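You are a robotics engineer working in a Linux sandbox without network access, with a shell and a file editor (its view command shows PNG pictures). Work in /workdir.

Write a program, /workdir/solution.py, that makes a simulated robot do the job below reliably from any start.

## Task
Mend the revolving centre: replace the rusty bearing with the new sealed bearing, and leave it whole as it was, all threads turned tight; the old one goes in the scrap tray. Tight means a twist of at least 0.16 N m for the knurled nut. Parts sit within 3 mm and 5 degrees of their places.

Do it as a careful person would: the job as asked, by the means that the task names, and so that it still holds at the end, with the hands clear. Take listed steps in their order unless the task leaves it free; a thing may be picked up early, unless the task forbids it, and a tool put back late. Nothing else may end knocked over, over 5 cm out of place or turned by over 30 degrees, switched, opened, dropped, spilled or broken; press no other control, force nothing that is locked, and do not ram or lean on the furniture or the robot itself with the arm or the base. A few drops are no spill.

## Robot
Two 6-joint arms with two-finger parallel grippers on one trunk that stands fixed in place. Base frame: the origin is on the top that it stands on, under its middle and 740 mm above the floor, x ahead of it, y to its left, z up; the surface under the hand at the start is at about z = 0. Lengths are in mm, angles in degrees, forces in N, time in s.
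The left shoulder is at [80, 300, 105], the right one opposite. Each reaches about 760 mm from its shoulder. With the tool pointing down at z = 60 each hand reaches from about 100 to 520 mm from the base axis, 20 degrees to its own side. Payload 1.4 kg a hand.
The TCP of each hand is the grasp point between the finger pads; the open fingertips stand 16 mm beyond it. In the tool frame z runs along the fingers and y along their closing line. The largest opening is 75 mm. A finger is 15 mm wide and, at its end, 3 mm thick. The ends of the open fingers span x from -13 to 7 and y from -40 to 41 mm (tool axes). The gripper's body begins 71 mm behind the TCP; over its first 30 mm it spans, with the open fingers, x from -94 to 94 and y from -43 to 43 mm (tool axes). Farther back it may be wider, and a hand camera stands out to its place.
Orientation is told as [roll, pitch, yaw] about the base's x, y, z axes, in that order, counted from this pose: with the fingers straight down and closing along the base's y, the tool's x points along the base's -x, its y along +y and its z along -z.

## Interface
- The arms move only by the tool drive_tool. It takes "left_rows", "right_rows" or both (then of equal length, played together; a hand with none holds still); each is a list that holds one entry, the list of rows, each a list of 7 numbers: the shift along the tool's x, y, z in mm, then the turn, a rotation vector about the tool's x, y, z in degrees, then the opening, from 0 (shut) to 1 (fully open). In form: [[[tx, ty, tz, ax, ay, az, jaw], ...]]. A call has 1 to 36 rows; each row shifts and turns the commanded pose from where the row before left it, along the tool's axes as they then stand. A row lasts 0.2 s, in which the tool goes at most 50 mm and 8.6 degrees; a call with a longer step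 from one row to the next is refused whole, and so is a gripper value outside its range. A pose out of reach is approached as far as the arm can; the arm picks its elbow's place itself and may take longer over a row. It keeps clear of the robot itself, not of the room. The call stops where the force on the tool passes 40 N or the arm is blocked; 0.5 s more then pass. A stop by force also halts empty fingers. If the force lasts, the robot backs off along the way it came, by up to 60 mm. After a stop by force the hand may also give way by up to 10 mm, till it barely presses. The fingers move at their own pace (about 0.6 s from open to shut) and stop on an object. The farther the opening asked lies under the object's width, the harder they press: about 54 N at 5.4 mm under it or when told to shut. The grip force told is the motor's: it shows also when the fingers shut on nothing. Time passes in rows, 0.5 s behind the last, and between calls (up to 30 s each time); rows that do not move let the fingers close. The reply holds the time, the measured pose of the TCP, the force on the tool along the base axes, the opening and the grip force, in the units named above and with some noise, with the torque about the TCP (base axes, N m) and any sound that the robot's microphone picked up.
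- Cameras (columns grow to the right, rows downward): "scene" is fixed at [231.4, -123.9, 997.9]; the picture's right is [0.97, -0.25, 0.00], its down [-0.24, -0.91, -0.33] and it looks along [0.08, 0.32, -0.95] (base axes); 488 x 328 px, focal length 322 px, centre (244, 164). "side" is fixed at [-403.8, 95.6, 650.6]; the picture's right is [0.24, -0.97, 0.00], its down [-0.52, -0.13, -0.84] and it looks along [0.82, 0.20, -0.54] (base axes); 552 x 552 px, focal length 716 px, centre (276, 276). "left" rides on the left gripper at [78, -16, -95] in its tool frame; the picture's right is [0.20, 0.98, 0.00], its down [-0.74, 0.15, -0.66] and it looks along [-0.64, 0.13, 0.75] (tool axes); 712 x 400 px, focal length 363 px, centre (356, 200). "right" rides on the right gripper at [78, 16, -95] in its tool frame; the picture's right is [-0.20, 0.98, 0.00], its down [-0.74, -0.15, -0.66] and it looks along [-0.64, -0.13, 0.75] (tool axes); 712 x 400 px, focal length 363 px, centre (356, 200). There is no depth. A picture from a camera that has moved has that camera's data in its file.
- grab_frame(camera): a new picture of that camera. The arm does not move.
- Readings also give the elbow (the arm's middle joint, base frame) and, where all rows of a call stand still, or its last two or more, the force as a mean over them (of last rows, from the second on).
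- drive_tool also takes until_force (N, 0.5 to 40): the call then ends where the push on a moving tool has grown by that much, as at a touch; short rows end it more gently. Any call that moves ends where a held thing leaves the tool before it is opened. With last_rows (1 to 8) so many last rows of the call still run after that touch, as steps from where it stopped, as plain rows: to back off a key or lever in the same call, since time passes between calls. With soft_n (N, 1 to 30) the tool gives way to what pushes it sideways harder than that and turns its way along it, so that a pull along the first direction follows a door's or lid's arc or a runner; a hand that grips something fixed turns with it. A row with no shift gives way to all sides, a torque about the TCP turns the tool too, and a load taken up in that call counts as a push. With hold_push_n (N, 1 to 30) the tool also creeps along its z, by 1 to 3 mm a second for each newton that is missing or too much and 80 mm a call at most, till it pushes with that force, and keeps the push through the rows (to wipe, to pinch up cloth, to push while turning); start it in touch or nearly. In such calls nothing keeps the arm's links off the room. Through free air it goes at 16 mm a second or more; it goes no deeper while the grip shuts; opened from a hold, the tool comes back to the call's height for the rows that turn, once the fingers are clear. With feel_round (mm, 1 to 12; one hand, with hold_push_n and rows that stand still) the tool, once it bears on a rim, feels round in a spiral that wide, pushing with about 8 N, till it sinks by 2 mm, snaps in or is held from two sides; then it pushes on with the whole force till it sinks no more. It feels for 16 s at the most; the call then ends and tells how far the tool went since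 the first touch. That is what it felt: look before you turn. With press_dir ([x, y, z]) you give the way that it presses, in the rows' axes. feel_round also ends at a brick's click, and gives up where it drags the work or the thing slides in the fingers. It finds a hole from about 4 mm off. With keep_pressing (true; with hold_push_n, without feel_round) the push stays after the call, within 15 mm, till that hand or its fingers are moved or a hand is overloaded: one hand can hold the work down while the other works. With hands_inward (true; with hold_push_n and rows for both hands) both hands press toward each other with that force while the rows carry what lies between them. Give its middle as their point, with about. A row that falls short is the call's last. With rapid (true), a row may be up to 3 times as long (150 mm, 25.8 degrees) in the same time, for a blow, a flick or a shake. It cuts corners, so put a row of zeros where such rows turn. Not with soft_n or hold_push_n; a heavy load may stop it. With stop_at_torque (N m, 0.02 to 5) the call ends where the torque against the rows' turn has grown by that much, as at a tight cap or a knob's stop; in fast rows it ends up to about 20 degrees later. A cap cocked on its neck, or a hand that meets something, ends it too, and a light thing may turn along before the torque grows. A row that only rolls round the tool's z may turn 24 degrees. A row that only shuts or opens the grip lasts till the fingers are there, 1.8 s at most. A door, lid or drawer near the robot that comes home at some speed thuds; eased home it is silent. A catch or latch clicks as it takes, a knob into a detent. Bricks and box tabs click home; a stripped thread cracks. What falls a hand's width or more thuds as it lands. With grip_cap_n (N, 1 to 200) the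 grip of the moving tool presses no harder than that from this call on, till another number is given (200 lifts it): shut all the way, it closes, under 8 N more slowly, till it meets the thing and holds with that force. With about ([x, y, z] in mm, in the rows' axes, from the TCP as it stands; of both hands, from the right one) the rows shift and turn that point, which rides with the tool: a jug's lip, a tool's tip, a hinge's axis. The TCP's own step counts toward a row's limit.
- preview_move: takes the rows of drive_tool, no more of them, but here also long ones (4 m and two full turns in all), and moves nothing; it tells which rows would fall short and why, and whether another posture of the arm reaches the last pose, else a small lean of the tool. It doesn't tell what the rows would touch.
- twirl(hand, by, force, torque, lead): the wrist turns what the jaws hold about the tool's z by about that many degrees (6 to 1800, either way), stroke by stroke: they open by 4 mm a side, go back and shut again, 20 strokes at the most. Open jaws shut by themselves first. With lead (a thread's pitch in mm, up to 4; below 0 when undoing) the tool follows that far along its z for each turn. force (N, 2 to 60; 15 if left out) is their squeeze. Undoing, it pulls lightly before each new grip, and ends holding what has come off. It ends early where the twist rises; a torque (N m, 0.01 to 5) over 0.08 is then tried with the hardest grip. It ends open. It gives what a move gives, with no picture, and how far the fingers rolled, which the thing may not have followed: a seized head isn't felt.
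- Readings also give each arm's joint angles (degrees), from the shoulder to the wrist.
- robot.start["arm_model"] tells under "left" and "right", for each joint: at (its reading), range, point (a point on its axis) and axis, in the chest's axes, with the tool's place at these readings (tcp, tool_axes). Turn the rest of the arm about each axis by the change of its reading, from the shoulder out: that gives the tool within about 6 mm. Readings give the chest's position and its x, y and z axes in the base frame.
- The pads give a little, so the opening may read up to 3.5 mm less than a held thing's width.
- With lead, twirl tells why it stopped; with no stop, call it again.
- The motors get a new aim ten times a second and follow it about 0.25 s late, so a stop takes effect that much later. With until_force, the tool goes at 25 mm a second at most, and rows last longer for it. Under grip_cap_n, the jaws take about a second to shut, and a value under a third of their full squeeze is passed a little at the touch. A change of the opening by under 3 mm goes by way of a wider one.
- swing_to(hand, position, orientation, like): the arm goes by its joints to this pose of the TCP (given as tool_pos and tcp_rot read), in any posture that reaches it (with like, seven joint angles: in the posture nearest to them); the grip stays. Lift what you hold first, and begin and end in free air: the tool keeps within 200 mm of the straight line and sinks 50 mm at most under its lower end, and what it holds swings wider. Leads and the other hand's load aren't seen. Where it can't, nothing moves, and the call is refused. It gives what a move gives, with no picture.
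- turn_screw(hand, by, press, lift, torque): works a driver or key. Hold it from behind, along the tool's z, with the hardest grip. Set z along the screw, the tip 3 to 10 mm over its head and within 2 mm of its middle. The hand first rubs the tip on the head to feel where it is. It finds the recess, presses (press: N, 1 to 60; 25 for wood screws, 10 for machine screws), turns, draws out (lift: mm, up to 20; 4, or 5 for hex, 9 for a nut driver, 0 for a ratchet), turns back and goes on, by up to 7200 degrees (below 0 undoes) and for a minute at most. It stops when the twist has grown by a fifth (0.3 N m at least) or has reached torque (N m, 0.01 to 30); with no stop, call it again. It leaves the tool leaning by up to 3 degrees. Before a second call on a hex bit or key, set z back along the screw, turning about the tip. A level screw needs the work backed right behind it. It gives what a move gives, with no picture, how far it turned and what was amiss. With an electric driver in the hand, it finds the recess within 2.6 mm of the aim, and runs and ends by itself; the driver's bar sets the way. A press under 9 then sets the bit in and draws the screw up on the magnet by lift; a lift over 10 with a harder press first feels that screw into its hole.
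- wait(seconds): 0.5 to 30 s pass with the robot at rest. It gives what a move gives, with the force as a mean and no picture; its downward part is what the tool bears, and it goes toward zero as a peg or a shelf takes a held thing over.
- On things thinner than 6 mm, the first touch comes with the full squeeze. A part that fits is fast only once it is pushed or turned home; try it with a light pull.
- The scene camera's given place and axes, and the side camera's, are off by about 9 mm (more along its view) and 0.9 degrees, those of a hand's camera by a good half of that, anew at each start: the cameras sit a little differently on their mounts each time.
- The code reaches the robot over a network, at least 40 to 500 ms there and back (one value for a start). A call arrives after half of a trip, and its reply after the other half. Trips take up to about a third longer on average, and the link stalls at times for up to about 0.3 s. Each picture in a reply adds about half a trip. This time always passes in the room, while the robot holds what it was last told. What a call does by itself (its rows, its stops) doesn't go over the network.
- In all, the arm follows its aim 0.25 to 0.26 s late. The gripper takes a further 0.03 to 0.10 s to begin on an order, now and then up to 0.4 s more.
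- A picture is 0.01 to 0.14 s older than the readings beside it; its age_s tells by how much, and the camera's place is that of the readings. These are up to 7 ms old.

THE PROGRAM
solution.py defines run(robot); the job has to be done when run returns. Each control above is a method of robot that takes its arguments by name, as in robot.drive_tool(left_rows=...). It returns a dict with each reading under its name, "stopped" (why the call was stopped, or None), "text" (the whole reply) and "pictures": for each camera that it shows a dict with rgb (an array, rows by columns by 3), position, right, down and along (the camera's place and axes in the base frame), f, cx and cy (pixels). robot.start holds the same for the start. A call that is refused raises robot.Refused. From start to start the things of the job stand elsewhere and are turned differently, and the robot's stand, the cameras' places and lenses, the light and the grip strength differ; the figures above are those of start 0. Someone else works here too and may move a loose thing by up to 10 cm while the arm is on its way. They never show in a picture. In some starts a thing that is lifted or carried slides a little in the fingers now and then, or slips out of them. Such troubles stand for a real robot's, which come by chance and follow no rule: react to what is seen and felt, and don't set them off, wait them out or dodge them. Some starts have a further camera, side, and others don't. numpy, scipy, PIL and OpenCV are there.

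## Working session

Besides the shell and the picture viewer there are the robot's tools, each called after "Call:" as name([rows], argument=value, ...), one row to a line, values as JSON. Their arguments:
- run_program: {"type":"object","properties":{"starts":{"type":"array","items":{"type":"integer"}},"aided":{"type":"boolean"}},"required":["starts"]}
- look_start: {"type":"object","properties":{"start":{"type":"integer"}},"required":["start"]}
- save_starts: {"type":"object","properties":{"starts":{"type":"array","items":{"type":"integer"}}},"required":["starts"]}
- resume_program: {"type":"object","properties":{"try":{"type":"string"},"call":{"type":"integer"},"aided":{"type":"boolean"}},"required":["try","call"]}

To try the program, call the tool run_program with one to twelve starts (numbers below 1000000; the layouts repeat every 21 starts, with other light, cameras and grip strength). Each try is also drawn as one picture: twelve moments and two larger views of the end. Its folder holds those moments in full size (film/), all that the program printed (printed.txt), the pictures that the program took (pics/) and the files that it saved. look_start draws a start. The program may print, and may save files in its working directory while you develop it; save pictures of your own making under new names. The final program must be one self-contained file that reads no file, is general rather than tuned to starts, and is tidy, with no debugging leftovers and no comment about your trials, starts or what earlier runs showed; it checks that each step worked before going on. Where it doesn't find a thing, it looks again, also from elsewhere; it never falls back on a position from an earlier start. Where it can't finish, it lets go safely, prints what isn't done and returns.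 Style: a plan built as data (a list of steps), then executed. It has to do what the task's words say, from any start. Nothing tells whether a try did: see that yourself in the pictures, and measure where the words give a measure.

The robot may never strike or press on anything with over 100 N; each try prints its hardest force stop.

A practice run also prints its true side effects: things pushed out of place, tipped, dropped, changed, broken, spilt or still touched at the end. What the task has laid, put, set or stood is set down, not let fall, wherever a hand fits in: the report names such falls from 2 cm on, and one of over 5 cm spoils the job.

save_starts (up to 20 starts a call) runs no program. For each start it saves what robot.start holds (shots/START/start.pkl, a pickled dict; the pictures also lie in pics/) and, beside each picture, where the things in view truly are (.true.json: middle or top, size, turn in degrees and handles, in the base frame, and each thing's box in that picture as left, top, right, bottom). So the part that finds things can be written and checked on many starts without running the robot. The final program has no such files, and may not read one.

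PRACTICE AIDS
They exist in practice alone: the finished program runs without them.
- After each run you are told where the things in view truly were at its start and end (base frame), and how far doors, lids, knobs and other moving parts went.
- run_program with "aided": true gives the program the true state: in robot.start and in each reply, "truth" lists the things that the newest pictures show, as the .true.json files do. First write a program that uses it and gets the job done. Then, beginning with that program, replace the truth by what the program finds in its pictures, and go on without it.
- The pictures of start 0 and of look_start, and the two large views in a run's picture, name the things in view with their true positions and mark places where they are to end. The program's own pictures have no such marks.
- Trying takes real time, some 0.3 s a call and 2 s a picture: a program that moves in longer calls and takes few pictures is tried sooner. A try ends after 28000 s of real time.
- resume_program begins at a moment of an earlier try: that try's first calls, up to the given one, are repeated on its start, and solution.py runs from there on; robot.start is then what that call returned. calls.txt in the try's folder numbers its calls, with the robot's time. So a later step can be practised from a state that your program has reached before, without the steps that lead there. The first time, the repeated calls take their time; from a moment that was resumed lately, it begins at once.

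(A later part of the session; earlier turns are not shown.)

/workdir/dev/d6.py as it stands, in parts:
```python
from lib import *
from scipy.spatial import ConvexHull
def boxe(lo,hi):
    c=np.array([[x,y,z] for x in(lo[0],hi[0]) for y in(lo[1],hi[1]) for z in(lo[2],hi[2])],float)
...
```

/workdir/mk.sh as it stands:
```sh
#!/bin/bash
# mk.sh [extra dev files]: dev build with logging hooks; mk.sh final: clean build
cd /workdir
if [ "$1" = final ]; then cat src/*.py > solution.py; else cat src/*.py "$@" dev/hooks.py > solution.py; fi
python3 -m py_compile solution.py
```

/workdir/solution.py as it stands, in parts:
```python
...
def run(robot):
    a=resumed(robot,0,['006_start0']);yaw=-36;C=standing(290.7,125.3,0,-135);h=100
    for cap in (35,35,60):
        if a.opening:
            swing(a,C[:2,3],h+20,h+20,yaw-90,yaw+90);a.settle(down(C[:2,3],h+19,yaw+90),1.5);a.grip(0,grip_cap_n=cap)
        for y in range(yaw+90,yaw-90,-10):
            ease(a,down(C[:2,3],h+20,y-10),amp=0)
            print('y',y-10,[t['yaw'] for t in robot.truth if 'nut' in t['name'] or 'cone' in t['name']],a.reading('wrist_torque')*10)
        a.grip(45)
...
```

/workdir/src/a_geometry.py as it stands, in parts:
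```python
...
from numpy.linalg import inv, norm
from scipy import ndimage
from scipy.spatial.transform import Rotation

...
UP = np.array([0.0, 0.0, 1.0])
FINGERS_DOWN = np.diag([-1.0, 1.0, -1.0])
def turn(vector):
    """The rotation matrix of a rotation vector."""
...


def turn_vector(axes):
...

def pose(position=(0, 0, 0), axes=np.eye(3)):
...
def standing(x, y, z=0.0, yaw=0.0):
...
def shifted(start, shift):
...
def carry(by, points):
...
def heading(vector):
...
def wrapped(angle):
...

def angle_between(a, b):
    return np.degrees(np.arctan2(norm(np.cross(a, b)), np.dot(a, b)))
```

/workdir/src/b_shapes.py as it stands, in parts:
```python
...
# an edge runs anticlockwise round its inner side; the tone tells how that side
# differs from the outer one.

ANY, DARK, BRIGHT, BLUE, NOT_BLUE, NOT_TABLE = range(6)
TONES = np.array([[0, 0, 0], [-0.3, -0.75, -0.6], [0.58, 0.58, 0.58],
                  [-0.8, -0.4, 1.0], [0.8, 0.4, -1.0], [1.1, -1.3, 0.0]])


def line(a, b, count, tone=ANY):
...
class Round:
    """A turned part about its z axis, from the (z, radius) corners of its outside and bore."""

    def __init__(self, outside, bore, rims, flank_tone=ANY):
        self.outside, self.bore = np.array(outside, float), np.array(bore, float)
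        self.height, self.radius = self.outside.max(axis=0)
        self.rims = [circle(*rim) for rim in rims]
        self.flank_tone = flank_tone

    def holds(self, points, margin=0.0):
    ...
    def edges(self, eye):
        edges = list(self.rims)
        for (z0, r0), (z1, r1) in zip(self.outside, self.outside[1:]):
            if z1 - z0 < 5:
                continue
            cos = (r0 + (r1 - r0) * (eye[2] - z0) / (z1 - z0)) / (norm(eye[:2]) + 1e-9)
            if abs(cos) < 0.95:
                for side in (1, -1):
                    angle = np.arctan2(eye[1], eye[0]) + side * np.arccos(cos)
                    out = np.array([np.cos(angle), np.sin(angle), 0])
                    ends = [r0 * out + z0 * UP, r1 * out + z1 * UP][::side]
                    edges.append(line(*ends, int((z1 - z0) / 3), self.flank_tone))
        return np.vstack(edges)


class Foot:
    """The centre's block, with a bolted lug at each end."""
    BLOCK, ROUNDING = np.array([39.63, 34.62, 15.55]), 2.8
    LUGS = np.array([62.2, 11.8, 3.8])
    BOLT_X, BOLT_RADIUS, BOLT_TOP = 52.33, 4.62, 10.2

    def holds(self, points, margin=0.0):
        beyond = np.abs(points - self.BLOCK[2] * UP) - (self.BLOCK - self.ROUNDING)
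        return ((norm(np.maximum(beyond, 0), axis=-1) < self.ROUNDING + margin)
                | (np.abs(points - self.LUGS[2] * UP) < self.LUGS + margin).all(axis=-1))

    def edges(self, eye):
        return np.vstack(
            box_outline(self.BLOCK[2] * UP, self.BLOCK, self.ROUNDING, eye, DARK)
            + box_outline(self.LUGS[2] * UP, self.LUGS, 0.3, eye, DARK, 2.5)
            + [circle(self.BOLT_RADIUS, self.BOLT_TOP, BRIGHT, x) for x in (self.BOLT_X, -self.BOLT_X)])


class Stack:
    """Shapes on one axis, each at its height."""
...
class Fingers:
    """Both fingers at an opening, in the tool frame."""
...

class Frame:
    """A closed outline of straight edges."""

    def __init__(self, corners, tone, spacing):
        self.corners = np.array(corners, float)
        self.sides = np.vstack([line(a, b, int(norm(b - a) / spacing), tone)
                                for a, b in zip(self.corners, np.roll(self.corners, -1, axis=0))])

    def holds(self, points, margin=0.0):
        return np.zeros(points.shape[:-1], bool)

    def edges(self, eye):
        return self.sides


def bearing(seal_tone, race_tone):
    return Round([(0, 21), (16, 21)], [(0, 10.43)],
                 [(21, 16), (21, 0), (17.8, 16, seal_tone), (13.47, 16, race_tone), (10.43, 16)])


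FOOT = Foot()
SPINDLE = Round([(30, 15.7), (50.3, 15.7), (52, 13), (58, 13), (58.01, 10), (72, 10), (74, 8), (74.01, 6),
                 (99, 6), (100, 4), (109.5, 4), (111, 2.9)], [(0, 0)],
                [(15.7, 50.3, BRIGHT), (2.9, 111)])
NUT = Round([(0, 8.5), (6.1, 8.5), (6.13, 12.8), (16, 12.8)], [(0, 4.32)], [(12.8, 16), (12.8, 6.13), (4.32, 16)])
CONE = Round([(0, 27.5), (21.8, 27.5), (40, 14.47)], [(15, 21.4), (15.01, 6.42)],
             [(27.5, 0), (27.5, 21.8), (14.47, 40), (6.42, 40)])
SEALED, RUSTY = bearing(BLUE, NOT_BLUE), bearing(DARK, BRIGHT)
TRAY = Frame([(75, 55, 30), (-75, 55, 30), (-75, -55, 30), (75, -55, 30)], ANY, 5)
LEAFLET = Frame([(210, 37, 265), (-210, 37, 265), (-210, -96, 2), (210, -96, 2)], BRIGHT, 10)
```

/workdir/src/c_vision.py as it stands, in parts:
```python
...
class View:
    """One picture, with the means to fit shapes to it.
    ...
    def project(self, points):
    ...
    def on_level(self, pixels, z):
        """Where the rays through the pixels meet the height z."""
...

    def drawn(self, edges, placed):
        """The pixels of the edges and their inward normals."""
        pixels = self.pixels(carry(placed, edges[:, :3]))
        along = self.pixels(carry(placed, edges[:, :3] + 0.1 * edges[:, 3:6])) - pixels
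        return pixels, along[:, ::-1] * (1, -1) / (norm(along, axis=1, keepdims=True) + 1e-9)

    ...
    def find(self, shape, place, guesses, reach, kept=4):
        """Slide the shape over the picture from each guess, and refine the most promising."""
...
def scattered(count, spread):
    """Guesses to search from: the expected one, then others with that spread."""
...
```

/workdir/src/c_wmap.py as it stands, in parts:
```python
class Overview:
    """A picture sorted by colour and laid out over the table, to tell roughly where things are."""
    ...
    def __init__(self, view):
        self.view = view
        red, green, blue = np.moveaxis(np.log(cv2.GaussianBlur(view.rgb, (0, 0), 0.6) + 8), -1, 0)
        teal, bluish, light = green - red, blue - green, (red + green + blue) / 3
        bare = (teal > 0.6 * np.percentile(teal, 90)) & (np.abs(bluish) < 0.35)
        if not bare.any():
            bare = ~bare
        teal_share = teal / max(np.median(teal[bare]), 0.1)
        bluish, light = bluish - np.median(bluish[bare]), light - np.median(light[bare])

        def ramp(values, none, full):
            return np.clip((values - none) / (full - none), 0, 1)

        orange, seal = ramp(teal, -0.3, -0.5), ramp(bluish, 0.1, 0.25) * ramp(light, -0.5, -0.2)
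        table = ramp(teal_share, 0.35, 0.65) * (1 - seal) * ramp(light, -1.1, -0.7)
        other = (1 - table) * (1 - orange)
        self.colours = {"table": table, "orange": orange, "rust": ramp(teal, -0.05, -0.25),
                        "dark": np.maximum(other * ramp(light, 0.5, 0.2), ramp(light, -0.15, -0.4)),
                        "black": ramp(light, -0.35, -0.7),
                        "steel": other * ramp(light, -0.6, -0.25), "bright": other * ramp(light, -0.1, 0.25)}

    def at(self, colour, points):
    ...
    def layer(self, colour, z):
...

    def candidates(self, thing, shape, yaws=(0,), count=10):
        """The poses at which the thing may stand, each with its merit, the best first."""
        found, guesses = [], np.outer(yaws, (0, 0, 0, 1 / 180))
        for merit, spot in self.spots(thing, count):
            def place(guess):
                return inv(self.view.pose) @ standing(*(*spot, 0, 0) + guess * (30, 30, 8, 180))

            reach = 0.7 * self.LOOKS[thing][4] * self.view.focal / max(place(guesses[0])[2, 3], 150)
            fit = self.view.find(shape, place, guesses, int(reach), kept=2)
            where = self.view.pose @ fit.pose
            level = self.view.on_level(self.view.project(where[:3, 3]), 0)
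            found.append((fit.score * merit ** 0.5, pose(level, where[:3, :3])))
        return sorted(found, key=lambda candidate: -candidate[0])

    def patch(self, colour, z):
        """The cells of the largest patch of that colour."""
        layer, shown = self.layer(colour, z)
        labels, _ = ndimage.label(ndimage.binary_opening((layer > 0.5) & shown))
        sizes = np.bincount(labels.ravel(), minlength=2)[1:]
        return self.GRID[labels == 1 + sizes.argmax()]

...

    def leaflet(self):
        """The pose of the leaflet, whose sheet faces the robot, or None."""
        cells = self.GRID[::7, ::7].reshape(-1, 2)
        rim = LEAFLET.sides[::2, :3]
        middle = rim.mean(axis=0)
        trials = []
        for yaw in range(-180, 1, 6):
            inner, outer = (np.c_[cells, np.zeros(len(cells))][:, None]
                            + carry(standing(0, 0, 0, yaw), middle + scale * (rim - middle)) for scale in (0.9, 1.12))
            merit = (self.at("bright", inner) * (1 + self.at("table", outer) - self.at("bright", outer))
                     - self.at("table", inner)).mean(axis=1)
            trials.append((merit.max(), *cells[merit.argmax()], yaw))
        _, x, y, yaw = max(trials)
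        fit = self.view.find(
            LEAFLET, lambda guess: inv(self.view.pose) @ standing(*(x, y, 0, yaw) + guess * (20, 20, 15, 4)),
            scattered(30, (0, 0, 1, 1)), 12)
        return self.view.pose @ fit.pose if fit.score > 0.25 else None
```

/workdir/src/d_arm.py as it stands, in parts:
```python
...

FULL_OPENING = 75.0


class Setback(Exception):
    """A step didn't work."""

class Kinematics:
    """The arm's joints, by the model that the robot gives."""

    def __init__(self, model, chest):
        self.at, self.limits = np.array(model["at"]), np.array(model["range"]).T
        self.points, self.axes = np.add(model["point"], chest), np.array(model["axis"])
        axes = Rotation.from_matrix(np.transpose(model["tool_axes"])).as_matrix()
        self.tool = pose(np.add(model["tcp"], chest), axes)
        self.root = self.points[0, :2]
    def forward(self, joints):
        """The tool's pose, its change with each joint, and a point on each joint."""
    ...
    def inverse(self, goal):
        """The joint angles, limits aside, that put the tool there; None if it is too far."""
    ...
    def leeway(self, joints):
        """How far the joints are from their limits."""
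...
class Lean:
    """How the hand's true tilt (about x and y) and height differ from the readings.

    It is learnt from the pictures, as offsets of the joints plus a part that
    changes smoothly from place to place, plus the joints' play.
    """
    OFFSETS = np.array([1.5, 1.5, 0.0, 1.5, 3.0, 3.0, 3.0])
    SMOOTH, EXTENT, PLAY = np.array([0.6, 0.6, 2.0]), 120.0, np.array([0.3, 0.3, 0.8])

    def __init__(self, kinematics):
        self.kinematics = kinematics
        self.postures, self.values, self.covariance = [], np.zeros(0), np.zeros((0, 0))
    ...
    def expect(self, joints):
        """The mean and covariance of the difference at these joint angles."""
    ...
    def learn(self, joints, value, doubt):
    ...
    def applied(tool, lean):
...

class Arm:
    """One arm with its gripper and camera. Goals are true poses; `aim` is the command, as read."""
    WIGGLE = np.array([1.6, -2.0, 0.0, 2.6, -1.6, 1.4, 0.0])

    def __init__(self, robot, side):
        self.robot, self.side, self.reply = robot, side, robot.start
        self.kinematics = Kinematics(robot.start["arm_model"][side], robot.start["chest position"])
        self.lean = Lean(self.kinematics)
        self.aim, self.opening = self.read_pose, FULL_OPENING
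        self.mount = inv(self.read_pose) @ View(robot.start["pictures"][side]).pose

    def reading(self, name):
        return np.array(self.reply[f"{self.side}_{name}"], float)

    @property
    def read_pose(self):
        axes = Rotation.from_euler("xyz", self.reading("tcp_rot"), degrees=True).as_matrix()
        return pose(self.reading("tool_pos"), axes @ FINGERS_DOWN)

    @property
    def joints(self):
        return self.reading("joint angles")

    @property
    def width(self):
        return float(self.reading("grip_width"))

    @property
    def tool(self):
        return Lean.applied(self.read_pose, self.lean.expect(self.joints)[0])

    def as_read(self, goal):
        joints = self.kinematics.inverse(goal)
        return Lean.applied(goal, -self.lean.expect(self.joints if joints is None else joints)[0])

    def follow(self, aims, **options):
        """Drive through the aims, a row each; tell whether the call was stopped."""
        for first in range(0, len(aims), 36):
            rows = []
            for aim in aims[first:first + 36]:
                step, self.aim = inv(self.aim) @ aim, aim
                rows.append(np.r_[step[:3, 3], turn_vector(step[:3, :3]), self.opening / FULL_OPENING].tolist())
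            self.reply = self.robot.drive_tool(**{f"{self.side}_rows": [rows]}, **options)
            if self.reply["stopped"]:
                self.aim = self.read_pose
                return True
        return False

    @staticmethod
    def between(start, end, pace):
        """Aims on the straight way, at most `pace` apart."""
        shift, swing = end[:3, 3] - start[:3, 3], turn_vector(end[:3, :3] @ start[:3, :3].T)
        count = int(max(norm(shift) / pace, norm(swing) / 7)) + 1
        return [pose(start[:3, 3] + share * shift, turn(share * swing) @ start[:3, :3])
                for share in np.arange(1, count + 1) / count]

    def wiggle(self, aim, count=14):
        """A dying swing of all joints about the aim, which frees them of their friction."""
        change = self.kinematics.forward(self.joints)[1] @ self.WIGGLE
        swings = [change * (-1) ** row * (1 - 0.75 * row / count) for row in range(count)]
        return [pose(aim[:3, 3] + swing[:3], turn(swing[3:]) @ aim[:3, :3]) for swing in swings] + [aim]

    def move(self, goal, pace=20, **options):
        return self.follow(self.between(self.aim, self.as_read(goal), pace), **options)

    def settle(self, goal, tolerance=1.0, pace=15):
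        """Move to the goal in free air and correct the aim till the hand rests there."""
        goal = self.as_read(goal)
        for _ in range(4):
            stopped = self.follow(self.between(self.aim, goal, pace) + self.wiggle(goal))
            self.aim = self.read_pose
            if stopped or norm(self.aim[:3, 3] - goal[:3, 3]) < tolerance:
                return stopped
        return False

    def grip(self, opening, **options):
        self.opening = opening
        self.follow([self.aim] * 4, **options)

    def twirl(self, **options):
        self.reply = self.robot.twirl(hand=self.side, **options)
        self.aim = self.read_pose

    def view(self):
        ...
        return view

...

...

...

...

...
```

View /workdir/v/m.png

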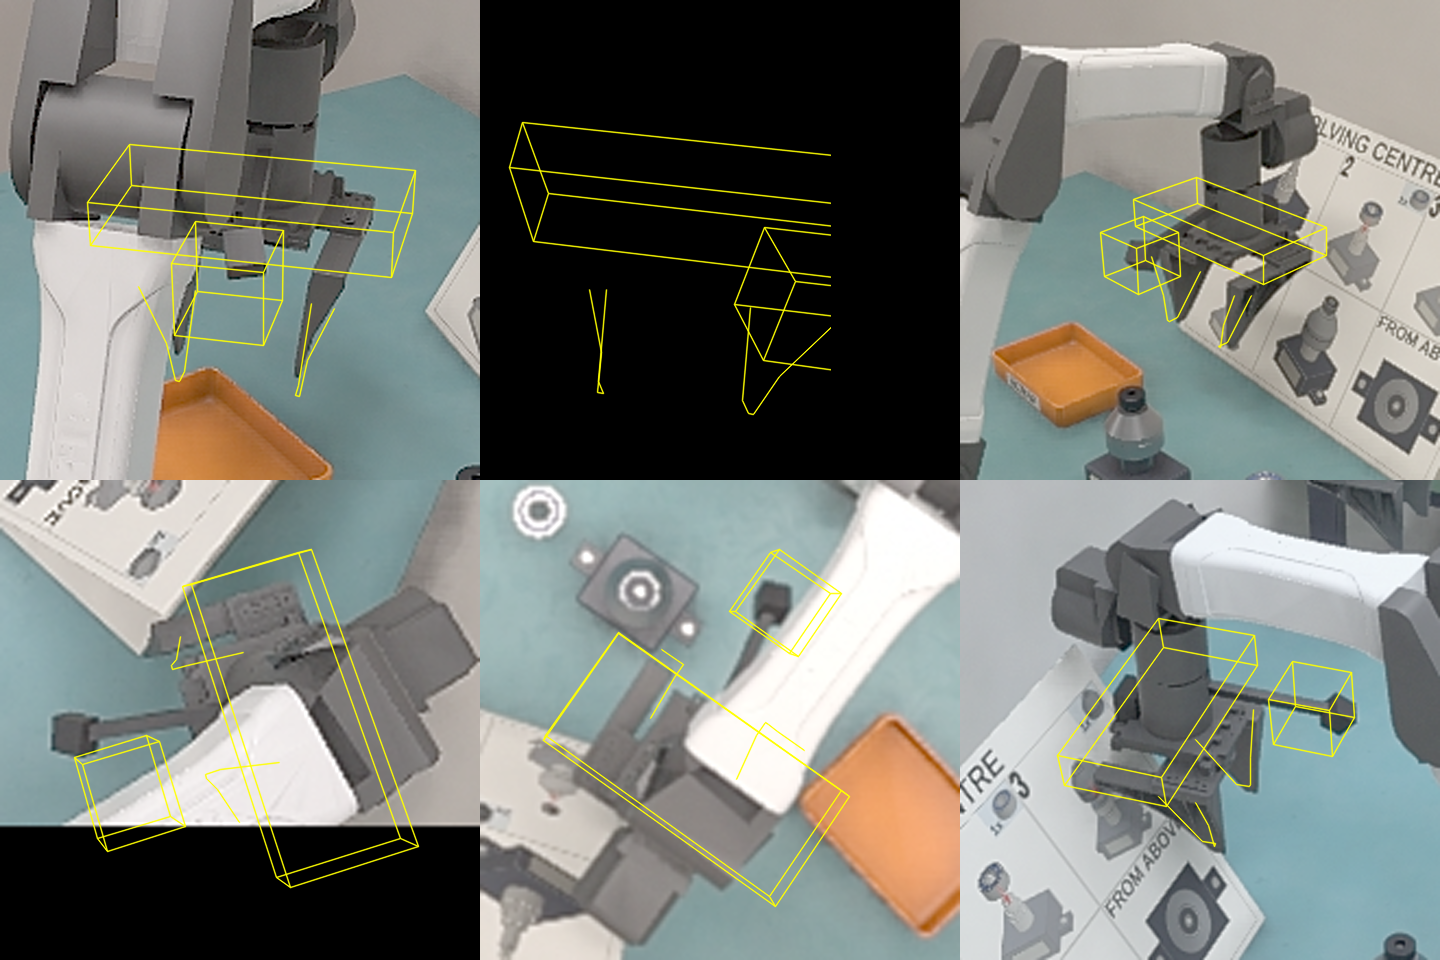

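```bash
cd /workdir && python3 - <<'E'
import re
def sub(f,a,b):
    s=open(f).read();assert s.count(a)==1,(f,a,s.count(a));open(f,'w').write(s.replace(a,b))
sub('src/a_geometry.py','from scipy import ndimage\n','from scipy.spatial import ConvexHull\n')
sub('src/a_geometry.py','''def angle_between(a, b):''','''def apart(one, other):
    """The level distance between two poses."""
    return norm(one[:2, 3] - other[:2, 3])


def ramp(values, none, full):
    return np.clip((values - none) / (full - none), 0, 1)


def angle_between(a, b):''')
f='src/b_shapes.py'
sub(f,'''# differs from the outer one.

ANY, DARK, BRIGHT, BLUE, NOT_BLUE, NOT_TABLE = range(6)
TONES = np.array([[0, 0, 0], [-0.3, -0.75, -0.6], [0.58, 0.58, 0.58],
                  [-0.8, -0.4, 1.0], [0.8, 0.4, -1.0], [1.1, -1.3, 0.0]])
''','''# differs from the outer one. Its bulk is a set of points that enclose it.

ANY, DARK, BRIGHT, BLUE, NOT_BLUE = range(5)
TONES = np.array([[0, 0, 0], [-0.3, -0.75, -0.6], [0.58, 0.58, 0.58], [-0.8, -0.4, 1.0], [0.8, 0.4, -1.0]])


def rectangle(x, y, z):
    return [(x, y, z), (-x, y, z), (-x, -y, z), (x, -y, z)]
''')
sub(f,'''        self.flank_tone = flank_tone
''','''        self.bulk = np.vstack([carry(standing(0, 0, 0, yaw), [(radius, 0, z) for z, radius in outside])
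                               for yaw in range(0, 360, 30)])
''')
sub(f,'rims, flank_tone=ANY):','rims):')
sub(f,', self.flank_tone))','))')
sub(f,'''BOLT_TOP = 52.33, 4.62, 10.2
''','''BOLT_TOP = 52.33, 4.62, 10.2
    bulk = rectangle(40, 35, 0) + rectangle(40, 35, 31) + rectangle(62, 12, 0) + rectangle(62, 12, 10)
''')
s=open(f).read()
s=s[:s.index('class Frame:')]+'''class Leaflet:
    """The leaflet's sloping sheet."""
    SHEET = [(210, 37, 265), (-210, 37, 265), (-210, -96, 2), (210, -96, 2)]
    SIDES = np.vstack([line(a, b, 36, BRIGHT) for a, b in zip(SHEET, SHEET[1:] + SHEET[:1])])
    bulk = SHEET + rectangle(210, 96, 0)

    def holds(self, points, margin=0.0):
        return np.zeros(points.shape[:-1], bool)

    def edges(self, eye):
        return self.SIDES


class Tray:
    HALF, FLOOR = np.array([75, 55]), 4.0
    bulk = rectangle(*HALF, 0) + rectangle(*HALF, 30)


'''+s[s.index('def bearing('):s.index('TRAY = Frame')]+'\n\n'
s=s.replace('FOOT = Foot()\n','FOOT, LEAFLET, TRAY = Foot(), Leaflet(), Tray()\n')
open(f,'w').write(s)

f='src/c_wmap.py'
sub(f,'''
        def ramp(values, none, full):
            return np.clip((values - none) / (full - none), 0, 1)

''','')
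sub(f,'''other * ramp(light, -0.1, 0.25)}
''','''other * ramp(light, -0.1, 0.25),
                        "thing": 1 - table}
        blocked = view.blocked()
        for colour in self.colours.values():
            colour[blocked] = 0
''')
s=open(f).read()
s=s[:s.index('    def patch(')]+'''    def bare(self, where):
        """Whether nothing but table shows round the place."""
        things, shown = self.layer("thing", 8)
        return (things * shown)[norm(self.GRID - where[:2, 3], axis=-1) < 48].mean() < 0.04

    def tray(self):
        """The tray's pose, or None."""
        (orange, _), (table, _) = self.layer("orange", 15), self.layer("table", 15)
        span = np.arange(-36, 37) * self.CELL
        cells = np.stack(np.meshgrid(span, span, indexing="ij"), axis=-1)
        trials = []
        for yaw in range(0, 180, 6):
            inside = ramp((np.abs(cells @ turn((0, 0, yaw))[:2, :2]) - TRAY.HALF).max(axis=-1), 14, -6)
            _, merit, _, (column, row) = cv2.minMaxLoc(cv2.filter2D(orange - table, -1, inside / inside.sum()))
            trials.append((merit, *self.GRID[row, column], 0, yaw))
        merit, *best = max(trials)
        return standing(*best) if merit > 0.2 else None

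'''+s[s.index('    def leaflet('):]
s=s.replace('LEAFLET.sides','LEAFLET.SIDES')
s=s.replace('''            where = self.view.pose @ fit.pose
            level = self.view.on_level(self.view.project(where[:3, 3]), 0)
            found.append((fit.score * merit ** 0.5, pose(level, where[:3, :3])))
''','''            found.append((fit.score * merit ** 0.5, self.on_table(fit)))
''').replace('return self.view.pose @ fit.pose if fit.score > 0.25','return self.on_table(fit) if fit.score > 0.25')
s=s.replace('''    def candidates(''','''    def on_table(self, fit):
        """The fitted pose, moved along the line of sight onto the table."""
        where = self.view.pose @ fit.pose
        return pose(self.view.on_level(self.view.project(where[:3, 3]), 0), where[:3, :3])

    def candidates(''')
open(f,'w').write(s)
sub('src/c_vision.py','''    def drawn(self''','''    def blocked(self):
        """Which pixels show a blocker."""
        columns, rows = np.meshgrid(*(np.arange(2, size, 5) for size in self.size))
        rays = np.dstack([(np.dstack([columns, rows]) - self.centre) / self.focal, np.ones(rows.shape)])
        points = rays[:, :, None] * np.arange(40, 170, 3)[:, None]
        mask = np.zeros(rows.shape, np.uint8)
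        for blocker, where in self.blockers:
            mask |= blocker.holds(carry(inv(where), points), 3.0).any(axis=-1)
        return cv2.resize(mask, self.rgb.shape[1::-1]) > 0

    def drawn(self''')

f='src/d_arm.py'
s=open(f).read()
s=s[:s.index('class Arm:')].replace('''FULL_OPENING = 75.0
''','''FULL_OPENING = 75.0
GRASP = pose((0, 0, 19), FINGERS_DOWN)  # a well held part, in the tool frame
''').replace('''class Kinematics:''','''def over(where, z, yaw, grasp=GRASP):
    """The tool's pose when it holds a part upright over the place, its bottom at z."""
    return standing(*where[:2, 3], z, yaw) @ inv(grasp)


def partway(start, end, share):
    swing = turn_vector(end[:3, :3] @ start[:3, :3].T)
    return pose(start[:3, 3] + share * (end[:3, 3] - start[:3, 3]), turn(share * swing) @ start[:3, :3])


class Kinematics:''')+'''class Arm:
    """One arm with its gripper and camera. Goals are true poses; aims are poses as the arm reads them."""
    WIGGLE = np.array([1.6, -2.0, 0.0, 2.6, -1.6, 1.4, 0.0])
    GRIP_FORCE = 38

    def __init__(self, robot, side):
        self.robot, self.side, self.reply = robot, side, robot.start
        self.kinematics = Kinematics(robot.start["arm_model"][side], robot.start["chest position"])
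        self.root = standing(*self.kinematics.root)
        self.lean = Lean(self.kinematics)
        self.aim, self.opening = self.read_pose, FULL_OPENING
        self.mount, self.calibrated = inv(self.read_pose) @ View(robot.start["pictures"][side]).pose, False

    def reading(self, name):
        return np.array(self.reply[f"{self.side}_{name}"], float)

    @property
    def read_pose(self):
        axes = Rotation.from_euler("xyz", self.reading("tcp_rot"), degrees=True).as_matrix()
        return pose(self.reading("tool_pos"), axes @ FINGERS_DOWN)

    @property
    def joints(self):
        return self.reading("joint angles")

    @property
    def width(self):
        return float(self.reading("grip_width"))

    @property
    def tool(self):
        return Lean.applied(self.read_pose, self.lean.expect(self.joints)[0])

    @property
    def yaw(self):
        return heading(self.tool[:3, 1]) - 90

    def azimuth(self, where):
        return heading(where[:3, 3] - self.root[:3, 3])

    def aim_for(self, goal):
        """The aim for a goal, with the fingers leaning outward if the joints need that."""
        tip, across = (goal @ GRASP)[:3, 3], turn(self.azimuth(goal) * UP)[:, 1]
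        for tilt in np.r_[0:10, 10:61:2]:
            leaned = pose(tip, turn(-tilt * across)) @ shifted(goal, -tip)
            joints = self.kinematics.inverse(leaned)
            if joints is not None:
                aim = Lean.applied(leaned, -self.lean.expect(joints)[0])
                if self.kinematics.leeway(self.kinematics.inverse(aim)) > 2:
                    return aim
        raise Setback("the place is out of reach")

    def way(self, goals, pace):
        """Aims that lead through the goals, at most `pace` apart."""
        aims = [self.aim]
        for goal in goals:
            start, end = aims[-1], self.aim_for(goal)
            step = inv(start) @ end
            count = int(max(norm(step[:3, 3]) / pace, norm(turn_vector(step[:3, :3])) / 8)) + 1
            aims += [partway(start, end, row / count) for row in range(1, count + 1)]
        return aims[1:]

    def wiggled(self, aims, sizes):
        """The aims with all joints swinging to and fro, which frees them of their friction."""
        change = self.kinematics.forward(self.joints)[1] @ self.WIGGLE
        swings = np.outer(sizes * (-1) ** np.arange(len(aims)), change)
        return [pose(aim[:3, 3] + swing[:3], turn(swing[3:]) @ aim[:3, :3]) for aim, swing in zip(aims, swings)]

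    def follow(self, aims, **options):
        """Drive through the aims, a row each."""
        for first in range(0, len(aims), 36):
            chunk = aims[first:first + 36]
            steps = [inv(start) @ end for start, end in zip([self.aim] + chunk, chunk)]
            rows = [np.r_[step[:3, 3], turn_vector(step[:3, :3]), self.opening / FULL_OPENING].tolist()
                    for step in steps]
            self.reply = self.robot.drive_tool(**{f"{self.side}_rows": [rows]}, **options)
            self.aim = self.read_pose if self.reply["stopped"] else chunk[-1]
            if self.reply["stopped"]:
                raise Setback(self.reply["stopped"])

    def move(self, *goals, pace=20, **options):
        self.follow(self.way(goals, pace), **options)

    def ease(self, goal, pace=1.5):
        """Creep to the goal with a slight wiggle, which keeps the hand on its line."""
        aims = self.way([goal], pace)
        self.follow(self.wiggled(aims, 0.45) + aims[-1:])

    def settle(self, goal, tolerance):
        """Move to the goal in free air, and trim the command till the hand rests there."""
        aim = self.aim_for(goal)
        for trial in range(4):
            miss = norm((self.read_pose @ GRASP - aim @ GRASP)[:3, 3] * (1, 1, 0.6))
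            if trial:
                self.aim = partway(aim, self.read_pose, 0.5 + 0.5 * ramp(miss, 1, 4))
            if miss < tolerance and norm(turn_vector((inv(aim) @ self.read_pose)[:3, :3])) < 3 or trial == 3:
                return
            self.follow(self.way([goal], 15) + self.wiggled([aim] * 14, np.linspace(1, 0.3, 14)) + [aim])

    def open(self, opening):
        """Stop pushing and open the fingers."""
        self.follow([partway(self.aim, self.read_pose, row / 3) for row in (1, 2, 3)])
        self.opening = min(opening, FULL_OPENING)
        self.follow([self.aim] * 3)

    def shut(self):
        self.opening = 0
        self.follow([self.aim] * 4, grip_cap_n=self.GRIP_FORCE)

    def grips(self, part):
        return self.opening == 0 and -3.5 < self.width - 2 * part.radius < 2

    def view(self):
        view = View(self.robot.grab_frame(camera=self.side)["pictures"][self.side])
        if not self.calibrated:
            self.calibrate(view)
        view.pose = self.tool @ self.mount
        view.blockers = [(Fingers(self.width), inv(self.mount))]
        return view

    def calibrate(self, view):
        """Find how the camera sits on the hand, from the open fingers in its picture."""
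        fit = view.find(Fingers(self.width),
                        lambda guess: inv(self.mount @ pose(guess[:3] * (3.5, 3.5, 7), turn(0.4 * guess[3:]))),
                        np.outer(np.linspace(-4, 4, 41), np.eye(6)[2]), 45, kept=8)
        if fit.score > 0.6:
            self.mount, self.calibrated = inv(fit.pose), True

    def sight(self, view, shape, expected, doubt, height=0.0):
        """The pose of a thing that stands near the expected one, truest at that height on it, or None.

        It also teaches the lean, and sets the view's pose by the thing.
        """
        read, (lean, covariance) = self.read_pose, self.lean.expect(self.joints)
        spread = np.linalg.cholesky(covariance)

        def thing(guess):
            return shifted(expected @ standing(0, 0, 0, 4 * guess[5]), (*doubt * guess[3:5], 0))

        def place(guess):
            return inv(Lean.applied(read, lean + spread @ guess[:3]) @ self.mount) @ thing(guess)

        count = int(6 * doubt + 6 * spread[2, 2])
        fit = view.find(shape, place, scattered(count, np.ones(6)), int(15 + 3 * doubt), 3 + count // 25)
        if fit.score < 0.5 or norm(fit.guess[:3]) > 6:
            return None
        after = inv(inv(fit.information + np.eye(6))[:3, :3])
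        alone = inv(after - 0.999 * np.eye(3))
        self.lean.learn(self.joints, lean + spread @ alone @ after @ fit.guess[:3], spread @ alone @ spread.T)
        found = thing(fit.guess)
        found[:2, 3] = carry(self.tool @ self.mount @ fit.pose, height * UP)[:2]
        view.pose = found @ inv(fit.pose)
        return found


'''
open(f,'w').write(s)
E
cat > src/e_room.py <<'E'
# -------------------------------------------------------------------- room

TRAVEL = 136.0  # a carried part's bottom is this high


def hand_points():
    """Points that fill the open fingers, the gripper's body and the camera, in the tool frame."""
    points = np.mgrid[-90:100:12, -88:89:12.5, -104:17:12].reshape(3, -1).T
    x, y, z = np.abs(points + (45, 0, 88)).T
    return points[Fingers(FULL_OPENING).holds(points, 2) | (z < 20) & ((x < 46) | (y < 30))]


class Room:
    """Where the things were last seen, and how much room they leave."""
    HAND = hand_points()
    TRUNK = Round([(0, 52), (45, 52)], [(0, 0)], []), Round([(0, 22), (900, 22)], [(0, 0)], [])
    SHOULDER = Round([(0, 58), (150, 58)], [(0, 0)], [])

    def __init__(self, arms):
        self.places = {}
        self.fixed = [(part, pose()) for part in self.TRUNK] + [(self.SHOULDER, arm.root) for arm in arms]

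    def gaps(self, points, but=None):
        """How far each point is from the nearest thing."""
        gaps = []
        for thing, where in self.fixed + list(self.places.items()):
            if thing is not but:
                faces = np.unique(ConvexHull(thing.bulk).equations.round(6), axis=0) @ inv(where)
                gaps.append((points @ faces[:, :3].T + faces[:, 3]).max(axis=-1))
        return np.min(gaps, axis=0)

    def clearance(self, arm, goals, but=None):
        """The least gap that the hand and wrist leave at these goals."""
        try:
            aims = [arm.aim_for(goal) for goal in goals]
        except Setback:
            return -np.inf
        hands, wrists = [], []
        for aim in aims:
            joints = arm.kinematics.inverse(aim)
            hands.append(carry(Lean.applied(aim, arm.lean.expect(joints)[0]), self.HAND))
            wrists.append(arm.kinematics.forward(joints)[2][4:6])
        return min(self.gaps(np.vstack(hands), but).min(), self.gaps(np.vstack(wrists)).min() - 55)

    def best_yaw(self, arm, where, but):
        """The yaw at which the hand has most room on its way down to the place."""
        def merit(turned):
            goals = [over(where, z, arm.azimuth(where) + turned) for z in np.linspace(where[2, 3], TRAVEL, 4)]
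            return min(self.clearance(arm, goals, but), 28) - 0.03 * abs(turned)

        turned = max(range(-90, 91, 15), key=merit)
        if merit(turned) < -3:
            raise Setback("there is no room for the hand")
        return arm.azimuth(where) + turned

    def route(self, arm, where, yaw):
        """Goals at travel height from the hand to the place, bent toward the shoulder if need be."""
        start = arm.tool @ GRASP
        shares = np.linspace(0, 1, int(apart(start, where) / 40) + 4)
        turns = [wrapped(arm.yaw - arm.azimuth(start)), wrapped(yaw - arm.azimuth(where))]
        nearest = min(150, apart(start, arm.root), apart(where, arm.root))
        for bend in (0, 40, 100, 200, -60):
            goals = []
            for share in shares:
                point = partway(start, where, share)
                reach = max(apart(point, arm.root) - bend * np.sin(np.pi * share), nearest)
                point = arm.root @ standing(0, 0, 0, arm.azimuth(point)) @ standing(reach, 0)
                goals.append(over(point, TRAVEL, arm.azimuth(point) + np.interp(share, (0, 1), turns)))
            if self.clearance(arm, goals) > min(5, self.clearance(arm, goals[:1]) - 3):
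                return goals
        raise Setback("there is no free way")

    def free_spot(self, arms):
        """A place on the table near the centre that has room round it and that these arms reach."""
        spots = np.mgrid[120:500:15, -600:600:15, 5:6].reshape(3, -1).T
        merit = np.minimum(self.gaps(spots), 85) - 0.1 * norm(spots - self.places[FOOT][:3, 3], axis=1)
        for arm in arms:
            merit -= 2 * np.maximum(np.abs(norm(spots - arm.root[:3, 3], axis=1) - 280) - 90, 0)
        return standing(*spots[merit.argmax(), :2])


E
cat > src/f_job.py <<'E'
# --------------------------------------------------------------------- job

SEATS = {RUSTY: 58.0, SEALED: 58.0, CONE: 59.5, NUT: 99.6}  # the height of each part's bottom on the spindle
WHOLE = Stack((FOOT, 0), (CONE, SEATS[CONE]), (NUT, SEATS[NUT]))
THREAD_START, PITCH = 107.3, 1.25
TIGHT = 0.24  # N m beyond the free-running twist, well over the 0.16 asked for
TRIES = 6


class Job:
    """The steps of the repair. One arm moves at a time, while the other waits aside."""

    def __init__(self, robot):
        self.robot = robot
        self.arms = [Arm(robot, side) for side in ("left", "right")]
        self.arm = self.arms[0]
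        self.room = Room(self.arms)
        self.places = self.room.places
        self.held, self.grasp = None, GRASP
        self.scene_shift = np.zeros(3)

    # Moving about

    @property
    def height(self):
        """The height of the held part's bottom, or of where it would be."""
        return (self.arm.tool @ self.grasp)[2, 3]

    def nearest_arm(self, where):
        return min(self.arms, key=lambda arm: apart(arm.root, where))

    def use(self, arm):
        if arm is not self.arm:
            self.withdraw()
            self.arm = arm

    def rise(self):
        here, yaw, goal = self.arm.tool @ GRASP, self.arm.yaw, TRAVEL
        for _ in range(4):
            if self.height > TRAVEL - 10:
                return
            self.arm.move(over(here, goal, yaw), pace=12)
            goal += min(TRAVEL - self.height, 12)
        raise Setback("the hand doesn't come up")

    def travel(self, where, yaw):
        self.rise()
        if not self.held:
            self.arm.opening = FULL_OPENING
        self.arm.move(*self.room.route(self.arm, where, yaw), pace=25)

    def withdraw(self):
        azimuth = 80 * np.sign(self.arm.root[1, 3])
        self.travel(self.arm.root @ standing(0, 0, 0, azimuth) @ standing(200, 0), azimuth)

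    def recover(self):
        """After a setback, let go of what isn't carried and note a part that was lost."""
        if self.held and not self.arm.grips(self.held):
            self.places[self.held] = self.grounded(self.arm.tool @ GRASP)
            self.held, self.grasp = None, GRASP
        if not self.held and self.arm.opening == 0 and self.arm.width > 5:
            self.arm.open(self.arm.width + 20)

    # Looking

    def view(self):
        """A picture from the hand, which also tells how a held part sits in the fingers."""
        view = self.arm.view()
        if self.held:
            def place(guess):
                slide = pose(guess[:3] * (2.5, 0.7, 2.5) + 10 * UP, turn((guess[3], 5 * guess[4], 0)))
                return inv(self.arm.mount) @ slide @ shifted(GRASP, -10 * UP)

            fit = view.find(self.held, place, scattered(24, (1, 1, 1, 1, 2)), 25)
            if not self.arm.grips(self.held):
                raise Setback("the part has left the fingers")
            if fit.score > 0.4:
                self.grasp = self.arm.mount @ fit.pose
            view.blockers.append((self.held, inv(self.arm.mount) @ self.grasp))
        return view

    def look_at(self, where, yaw, back=45):
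        self.travel(standing(*where[:2, 3], 0, yaw) @ standing(-back, 0), yaw)
        return self.view()

    def fixed_view(self, camera):
        view = View(self.robot.grab_frame(camera=camera)["pictures"][camera])
        view.pose = shifted(view.pose, self.scene_shift * (camera == "scene"))
        return view

    def overviews(self):
        """Ever more looks at the table: from the fixed cameras, then from each hand."""
        self.withdraw()
        for camera in ("scene", "side"):
            if camera in self.robot.start["pictures"]:
                yield Overview(self.fixed_view(camera))
        for arm in [self.arm] if self.held else self.arms:
            for azimuth in range(-70, 71, 35):
                self.use(arm)
                where = arm.root @ standing(0, 0, 0, azimuth) @ standing(170, 0)
                if self.room.clearance(arm, [over(where, TRAVEL, azimuth)]) > 20:
                    yield Overview(self.look_at(where, azimuth, 0))

    def in_tray(self, where):
        return TRAY in self.places and (np.abs((inv(self.places[TRAY]) @ where)[:2, 3]) < TRAY.HALF - 8).all()

    def grounded(self, where):
        return standing(*where[:2, 3], TRAY.FLOOR * self.in_tray(where))

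    def mounted(self, part):
        return part in self.places and self.places[part][2, 3] > SEATS[part] - 5

    def see_centre(self, view, but=None):
        """Measure the centre's place anew."""
        parts = [(part, SEATS[part]) for part in SEATS if self.mounted(part) and part is not but]
        for doubt in (2, 8):
            found = self.arm.sight(view, Stack((FOOT, 0), (SPINDLE, 0), *parts), self.places[FOOT], doubt,
                                   min(self.height, SPINDLE.height))
            if found is not None:
                self.places[FOOT] = self.places[SPINDLE] = found
                return found
        raise Setback("the centre isn't seen")

    def see(self, part, view, doubt):
        """Measure the part's place anew, near where it is thought to be."""
        if self.mounted(part):
            z = self.places[part][2, 3]
            view.blockers.append((part, inv(view.pose) @ shifted(self.places[FOOT], z * UP)))
            centre = self.see_centre(view, but=part)
            view.blockers.pop()
            heights = np.r_[0, np.arange(SEATS[part], SPINDLE.height + 1, 1.5) - z]
            fit = view.find(part, lambda guess: inv(view.pose) @ centre @ pose(z * UP + guess * (0.4, 0.4, 20)),
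                            np.outer(heights / 20, UP), 2)
            found = view.pose @ fit.pose if fit.score > 0.45 and norm(fit.guess) < 6 else None
        else:
            found = self.arm.sight(view, part, self.places[part], doubt)
        if found is None:
            del self.places[part]
            raise Setback("the part isn't where it was")
        self.places[part] = found

    def leads(self, part):
        """The places at which the part may be, the likeliest first."""
        if part in self.places:
            yield self.places[part]
        yield shifted(self.places[FOOT], SEATS[part] * UP)
        for overview in self.overviews():
            for merit, where in overview.candidates(part, part)[:3]:
                if merit > 0.2 and self.room.gaps(where[:3, 3] + 5 * UP, TRAY) > -10:
                    yield self.grounded(where)

    def locate(self, part):
        """Find the part, and bring a hand that reaches it over it. Gives the hand's yaw."""
        worker = self.nearest_arm(self.places[FOOT])
        for lead in self.leads(part):
            self.places.pop(part, None)
            self.use(worker if apart(lead, worker.root) < 430 else self.nearest_arm(lead))
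            try:
                self.places[part] = lead
                yaw = self.arm.azimuth(lead) if self.mounted(part) else self.room.best_yaw(self.arm, lead, part)
                self.see(part, self.look_at(lead, yaw, 20 if self.mounted(part) else 45), 15)
                return yaw
            except Setback as setback:
                print(f"Looking further: {setback}.")
                self.places.pop(part, None)
        raise Setback("the part isn't found")

    def locate_tray(self):
        """Look at the tray from close by, till it is seen where it was expected."""
        overviews = self.overviews()
        for _ in range(10):
            expected = self.places.pop(TRAY, None)
            if expected is not None:
                overview = Overview(self.look_at(expected, self.arm.azimuth(expected), 70))
            elif (overview := next(overviews, None)) is None:
                break
            if (found := overview.tray()) is not None:
                self.places[TRAY] = found
                if expected is not None and apart(found, expected) < 20:
                    return found
        raise Setback("the tray isn't found")

    # Handling

    def close_on(self, part, yaw, lifts):
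        """Come down to the part, looking at it from each of these heights over it, and grip it."""
        for lift in lifts:
            self.arm.settle(over(self.places[part], self.places[part][2, 3] + lift, yaw), 2.5 + lift / 10)
            self.see(part, self.view(), 2 + lift / 10)
        self.arm.settle(over(self.places[part], self.places[part][2, 3], yaw), 1.3)
        self.arm.shut()
        if not self.arm.grips(part):
            raise Setback("the fingers missed the part")

    def take(self, part):
        """Get the part into the hand that works on the centre, wherever it is."""
        worker = self.nearest_arm(self.places[FOOT])
        while self.held is not part or self.arm is not worker:
            if self.held:
                self.park()
            yaw = self.locate(part)
            where = self.places[part]
            if self.mounted(part):
                self.travel(where, yaw)
                if part is NUT:
                    self.unscrew()
                else:
                    self.close_on(part, yaw, (35, 0))
                self.held, where = part, self.places.pop(part)
                self.arm.ease(over(where, TRAVEL, self.arm.yaw), pace=2.5)
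            else:
                yaw = self.room.best_yaw(self.arm, where, part)
                self.travel(where, yaw)
                self.close_on(part, yaw, (55, 20, 0))
                self.held = part
                del self.places[part]
            self.rise()

    def lower(self, where, z, yaw):
        """Ease the held part down till it rests, which it should at z."""
        level = self.height
        while level > z - 25:
            before, level = self.height, level - 6
            self.arm.ease(over(where, level, yaw, self.grasp))
            if before - self.height < 2 and self.height - level > 7:
                return
        raise Setback("the part finds no rest")

    def let_go(self, where):
        part, self.held, self.grasp = self.held, None, GRASP
        self.places[part] = where
        self.arm.open(2 * part.radius + 20)
        self.see(part, self.view(), 4)

    def set_down(self, where, on=None):
        yaw = self.room.best_yaw(self.arm, where, on)
        self.travel(where, yaw)
        self.arm.move(over(where, where[2, 3] + 40, yaw), pace=15)
        self.view()
        self.arm.move(over(where, where[2, 3] + 12, yaw, self.grasp), pace=6)
        self.lower(where, where[2, 3], yaw)
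        if self.height > where[2, 3] + 12:
            raise Setback("something lies under the part")
        self.let_go(standing(*(self.arm.tool @ self.grasp)[:2, 3], where[2, 3]))

    def park(self):
        """Set the held part down on a bare spot of the table."""
        for _ in range(5):
            spot = self.room.free_spot({self.arm, self.nearest_arm(self.places[FOOT])})
            if Overview(self.look_at(spot, self.arm.azimuth(spot))).bare(spot):
                return self.set_down(spot)
            self.room.taken.append(spot)
        raise Setback("no bare spot is found")

    # The nut

    def swing(self, z, way, start=-90, end=90, **options):
        """Turn the hand about the spindle, along the thread if it grips: way 1 undoes, way -1 tightens."""
        centre, climb = self.places[FOOT], PITCH / 360 * (self.arm.opening == 0)
        self.arm.move(*[over(centre, z + way * (angle + 90) * climb, self.arm.azimuth(centre) + way * angle, self.grasp)
                        for angle in np.r_[start + 30:end:30, end]], **options)

    def strokes(self, way):
        """Grip the nut again and again for half a turn that way. Gives its height each time."""
        yaw = self.arm.azimuth(self.places[FOOT]) - 90 * way
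        self.travel(self.places[FOOT], yaw)
        self.close_on(NUT, yaw, (18, 0))
        for _ in range(22):
            z = self.places[NUT][2, 3]
            yield z
            self.arm.open(2 * NUT.radius + 20)
            self.swing(z + 1, -way)
            self.close_on(NUT, yaw, (0,))
        raise Setback("the nut doesn't follow its thread")

    def unscrew(self):
        for z in self.strokes(1):
            self.swing(z, 1)
            if z > THREAD_START - 2:
                before = self.height
                self.arm.ease(over(self.places[FOOT], before + 12, self.arm.yaw))
                if self.height > before + 4:
                    return

    def tighten(self):
        """Run the nut down, feeling the twist step by step once it is near its seat."""
        self.mount(NUT)
        free = []
        for z in self.strokes(-1):
            if z > SEATS[NUT] + 1.5:
                self.swing(z, -1, stop_at_torque=0.4)
                free.append(self.arm.reading("wrist_torque")[2])
                continue
            angle, felt = -90, 0
            while angle < 90:
                step = 3 if felt else 10
                self.swing(z, -1, angle, angle + step)
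                twist = self.arm.reading("wrist_torque")[2]
                angle, felt = angle + step, (felt + 1) * (twist - np.median(free or [0.06]) > TIGHT)
                if felt == 2:
                    return self.arm.open(2 * NUT.radius + 20)
                free.append(twist)

    # Steps

    def survey(self):
        """Take both arms out of the way, find the centre, and note what else stands on the table."""
        self.note_things(Overview(View(self.robot.start["pictures"]["scene"])))
        for self.arm in self.arms:
            self.withdraw()
        scene = Overview(self.fixed_view("scene"))
        self.note_things(scene)
        for overview in chain([scene], self.overviews()):
            for merit, lead in overview.candidates(FOOT, WHOLE, range(-90, 90, 15), 24)[:2]:
                if merit > 0.3 and self.room.gaps(lead[:3, 3] + 5 * UP) > 0 and self.find_centre(lead):
                    if overview is scene:
                        self.scene_shift = self.places[FOOT][:3, 3] - lead[:3, 3]
                        scene.view.pose = shifted(scene.view.pose, self.scene_shift)
                        self.note_things(scene)
                    return
        raise Setback("the centre isn't found")

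    def note_things(self, overview):
        bearings = [where for merit, where in overview.candidates(SEALED, SEALED) if merit > 0.25]
        found = {LEAFLET: overview.leaflet(), TRAY: overview.tray(), SEALED: next(iter(bearings), None)}
        self.places.update({thing: where for thing, where in found.items() if where is not None})

    def find_centre(self, where):
        self.use(self.nearest_arm(where))
        for back, doubt in ((45, 20), (20, 5)):
            where = self.arm.sight(self.look_at(where, self.arm.azimuth(where), back), WHOLE, where, doubt)
            if where is None:
                return False
        self.places.update({part: shifted(where, SEATS.get(part, 0) * UP) for part in (FOOT, SPINDLE, RUSTY, CONE, NUT)})
        return True

    def lay_aside(self, part):
        self.take(part)
        self.park()

    def scrap(self, part):
        self.take(part)
        self.set_down(shifted(self.locate_tray(), TRAY.FLOOR * UP), TRAY)
        self.locate_tray()
        if not self.in_tray(self.places[part]):
            raise Setback("the part lies beside the tray")

    def mount(self, part):
        """Put the part on the spindle: on its seat, or the nut on the start of its thread."""
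        rest = THREAD_START if part is NUT else SEATS[part]
        if self.held and angle_between(self.grasp[:3, 2], GRASP[:3, 2]) > 8:
            self.park()
        if not self.held:
            self.locate(part)
            if self.mounted(part) and self.places[part][2, 3] < rest + 1.5:
                return
        self.take(part)
        yaw = self.arm.azimuth(self.places[FOOT]) + 90 * (part is NUT)
        self.travel(self.places[FOOT], yaw)
        self.held_miss()
        if angle_between(self.grasp[:3, 2], GRASP[:3, 2]) > 8:
            raise Setback("the part sits askew in the fingers")
        for _ in range(4):
            self.arm.settle(over(self.places[FOOT], SPINDLE.height + 6, yaw, self.grasp), 1.0)
            if norm(self.held_miss()[:2]) < 1:
                break
        self.lower(self.places[FOOT], rest, yaw)
        if self.held_miss()[2] > rest + 1.5:
            self.arm.ease(over(self.places[FOOT], TRAVEL, yaw, self.grasp), pace=2.5)
            raise Setback("the part catches on the spindle")
        if part is NUT:
            self.swing(rest - 5, -1)
        self.let_go(shifted(self.places[FOOT], rest * UP))
        if self.places[part][2, 3] > rest + 1.5:
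            raise Setback("the part stands proud")

    def inspect(self):
        view = self.look_at(self.places[FOOT], self.arm.azimuth(self.places[FOOT]), 20)
        self.see(NUT, view, 2)
        if abs(self.places[NUT][2, 3] - SEATS[NUT]) > 1.5:
            raise Setback("the nut isn't on its seat")


PLAN = [
    ("find the revolving centre", Job.survey),
    ("unscrew the nut and lay it aside", Job.lay_aside, NUT),
    ("lift the cone head off and lay it aside", Job.lay_aside, CONE),
    ("put the rusty bearing in the scrap tray", Job.scrap, RUSTY),
    ("fit the sealed bearing", Job.mount, SEALED),
    ("put the cone head back", Job.mount, CONE),
    ("put the nut on its thread", Job.mount, NUT),
    ("turn the nut tight", Job.tighten),
    ("check the mended centre", Job.inspect),
    ("take the hand away", Job.withdraw),
]


def attempt(job, name, action, *arguments):
    """Do a step, anew after each setback. Tells whether it worked."""
    for _ in range(TRIES):
        try:
            job.recover()
            action(job, *arguments)
            print(f"Done: {name}.")
            return True
        except (Setback, job.robot.Refused) as setback:
            print(f"Setback in '{name}': {setback}.")
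    return False


def run(robot):
    job = Job(robot)
    for index, step in enumerate(PLAN):
        if not attempt(job, *step):
            attempt(job, "let go safely", Job.give_up)
            print("Not done: " + "; ".join(name for name, *_ in PLAN[index:]) + ".")
            return
E
python3 - <<'E'
def sub(f,a,b):
    s=open(f).read();assert s.count(a)==1,(f,a,s.count(a));open(f,'w').write(s.replace(a,b))
sub('/workdir/src/f_job.py','''isn't on its seat")
''','''isn't on its seat")

    def give_up(self):
        if self.held:
            self.park()
        self.withdraw()
''')
sub('/workdir/src/e_room.py','self.places = {}','self.places, self.taken = {}, []')
sub('/workdir/src/e_room.py','''        return standing(*spots[''','''        for where in self.taken:
            merit -= np.maximum(100 - norm(spots - where[:3, 3], axis=1), 0)
        return standing(*spots[''')
E
cat > dev/sub.py <<'E'
def sub(f,a,b):
    f=f if f.startswith('/') else __import__('glob').glob(f'/workdir/src/{f}*.py')[0]
    s=open(f).read();assert s.count(a)==1,(f,a,s.count(a));open(f,'w').write(s.replace(a,b))
E
python3 --version; ./mk.sh; wc solution.py
```

```text
Python 3.13.15
 1326  6850 60903 solution.py
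```

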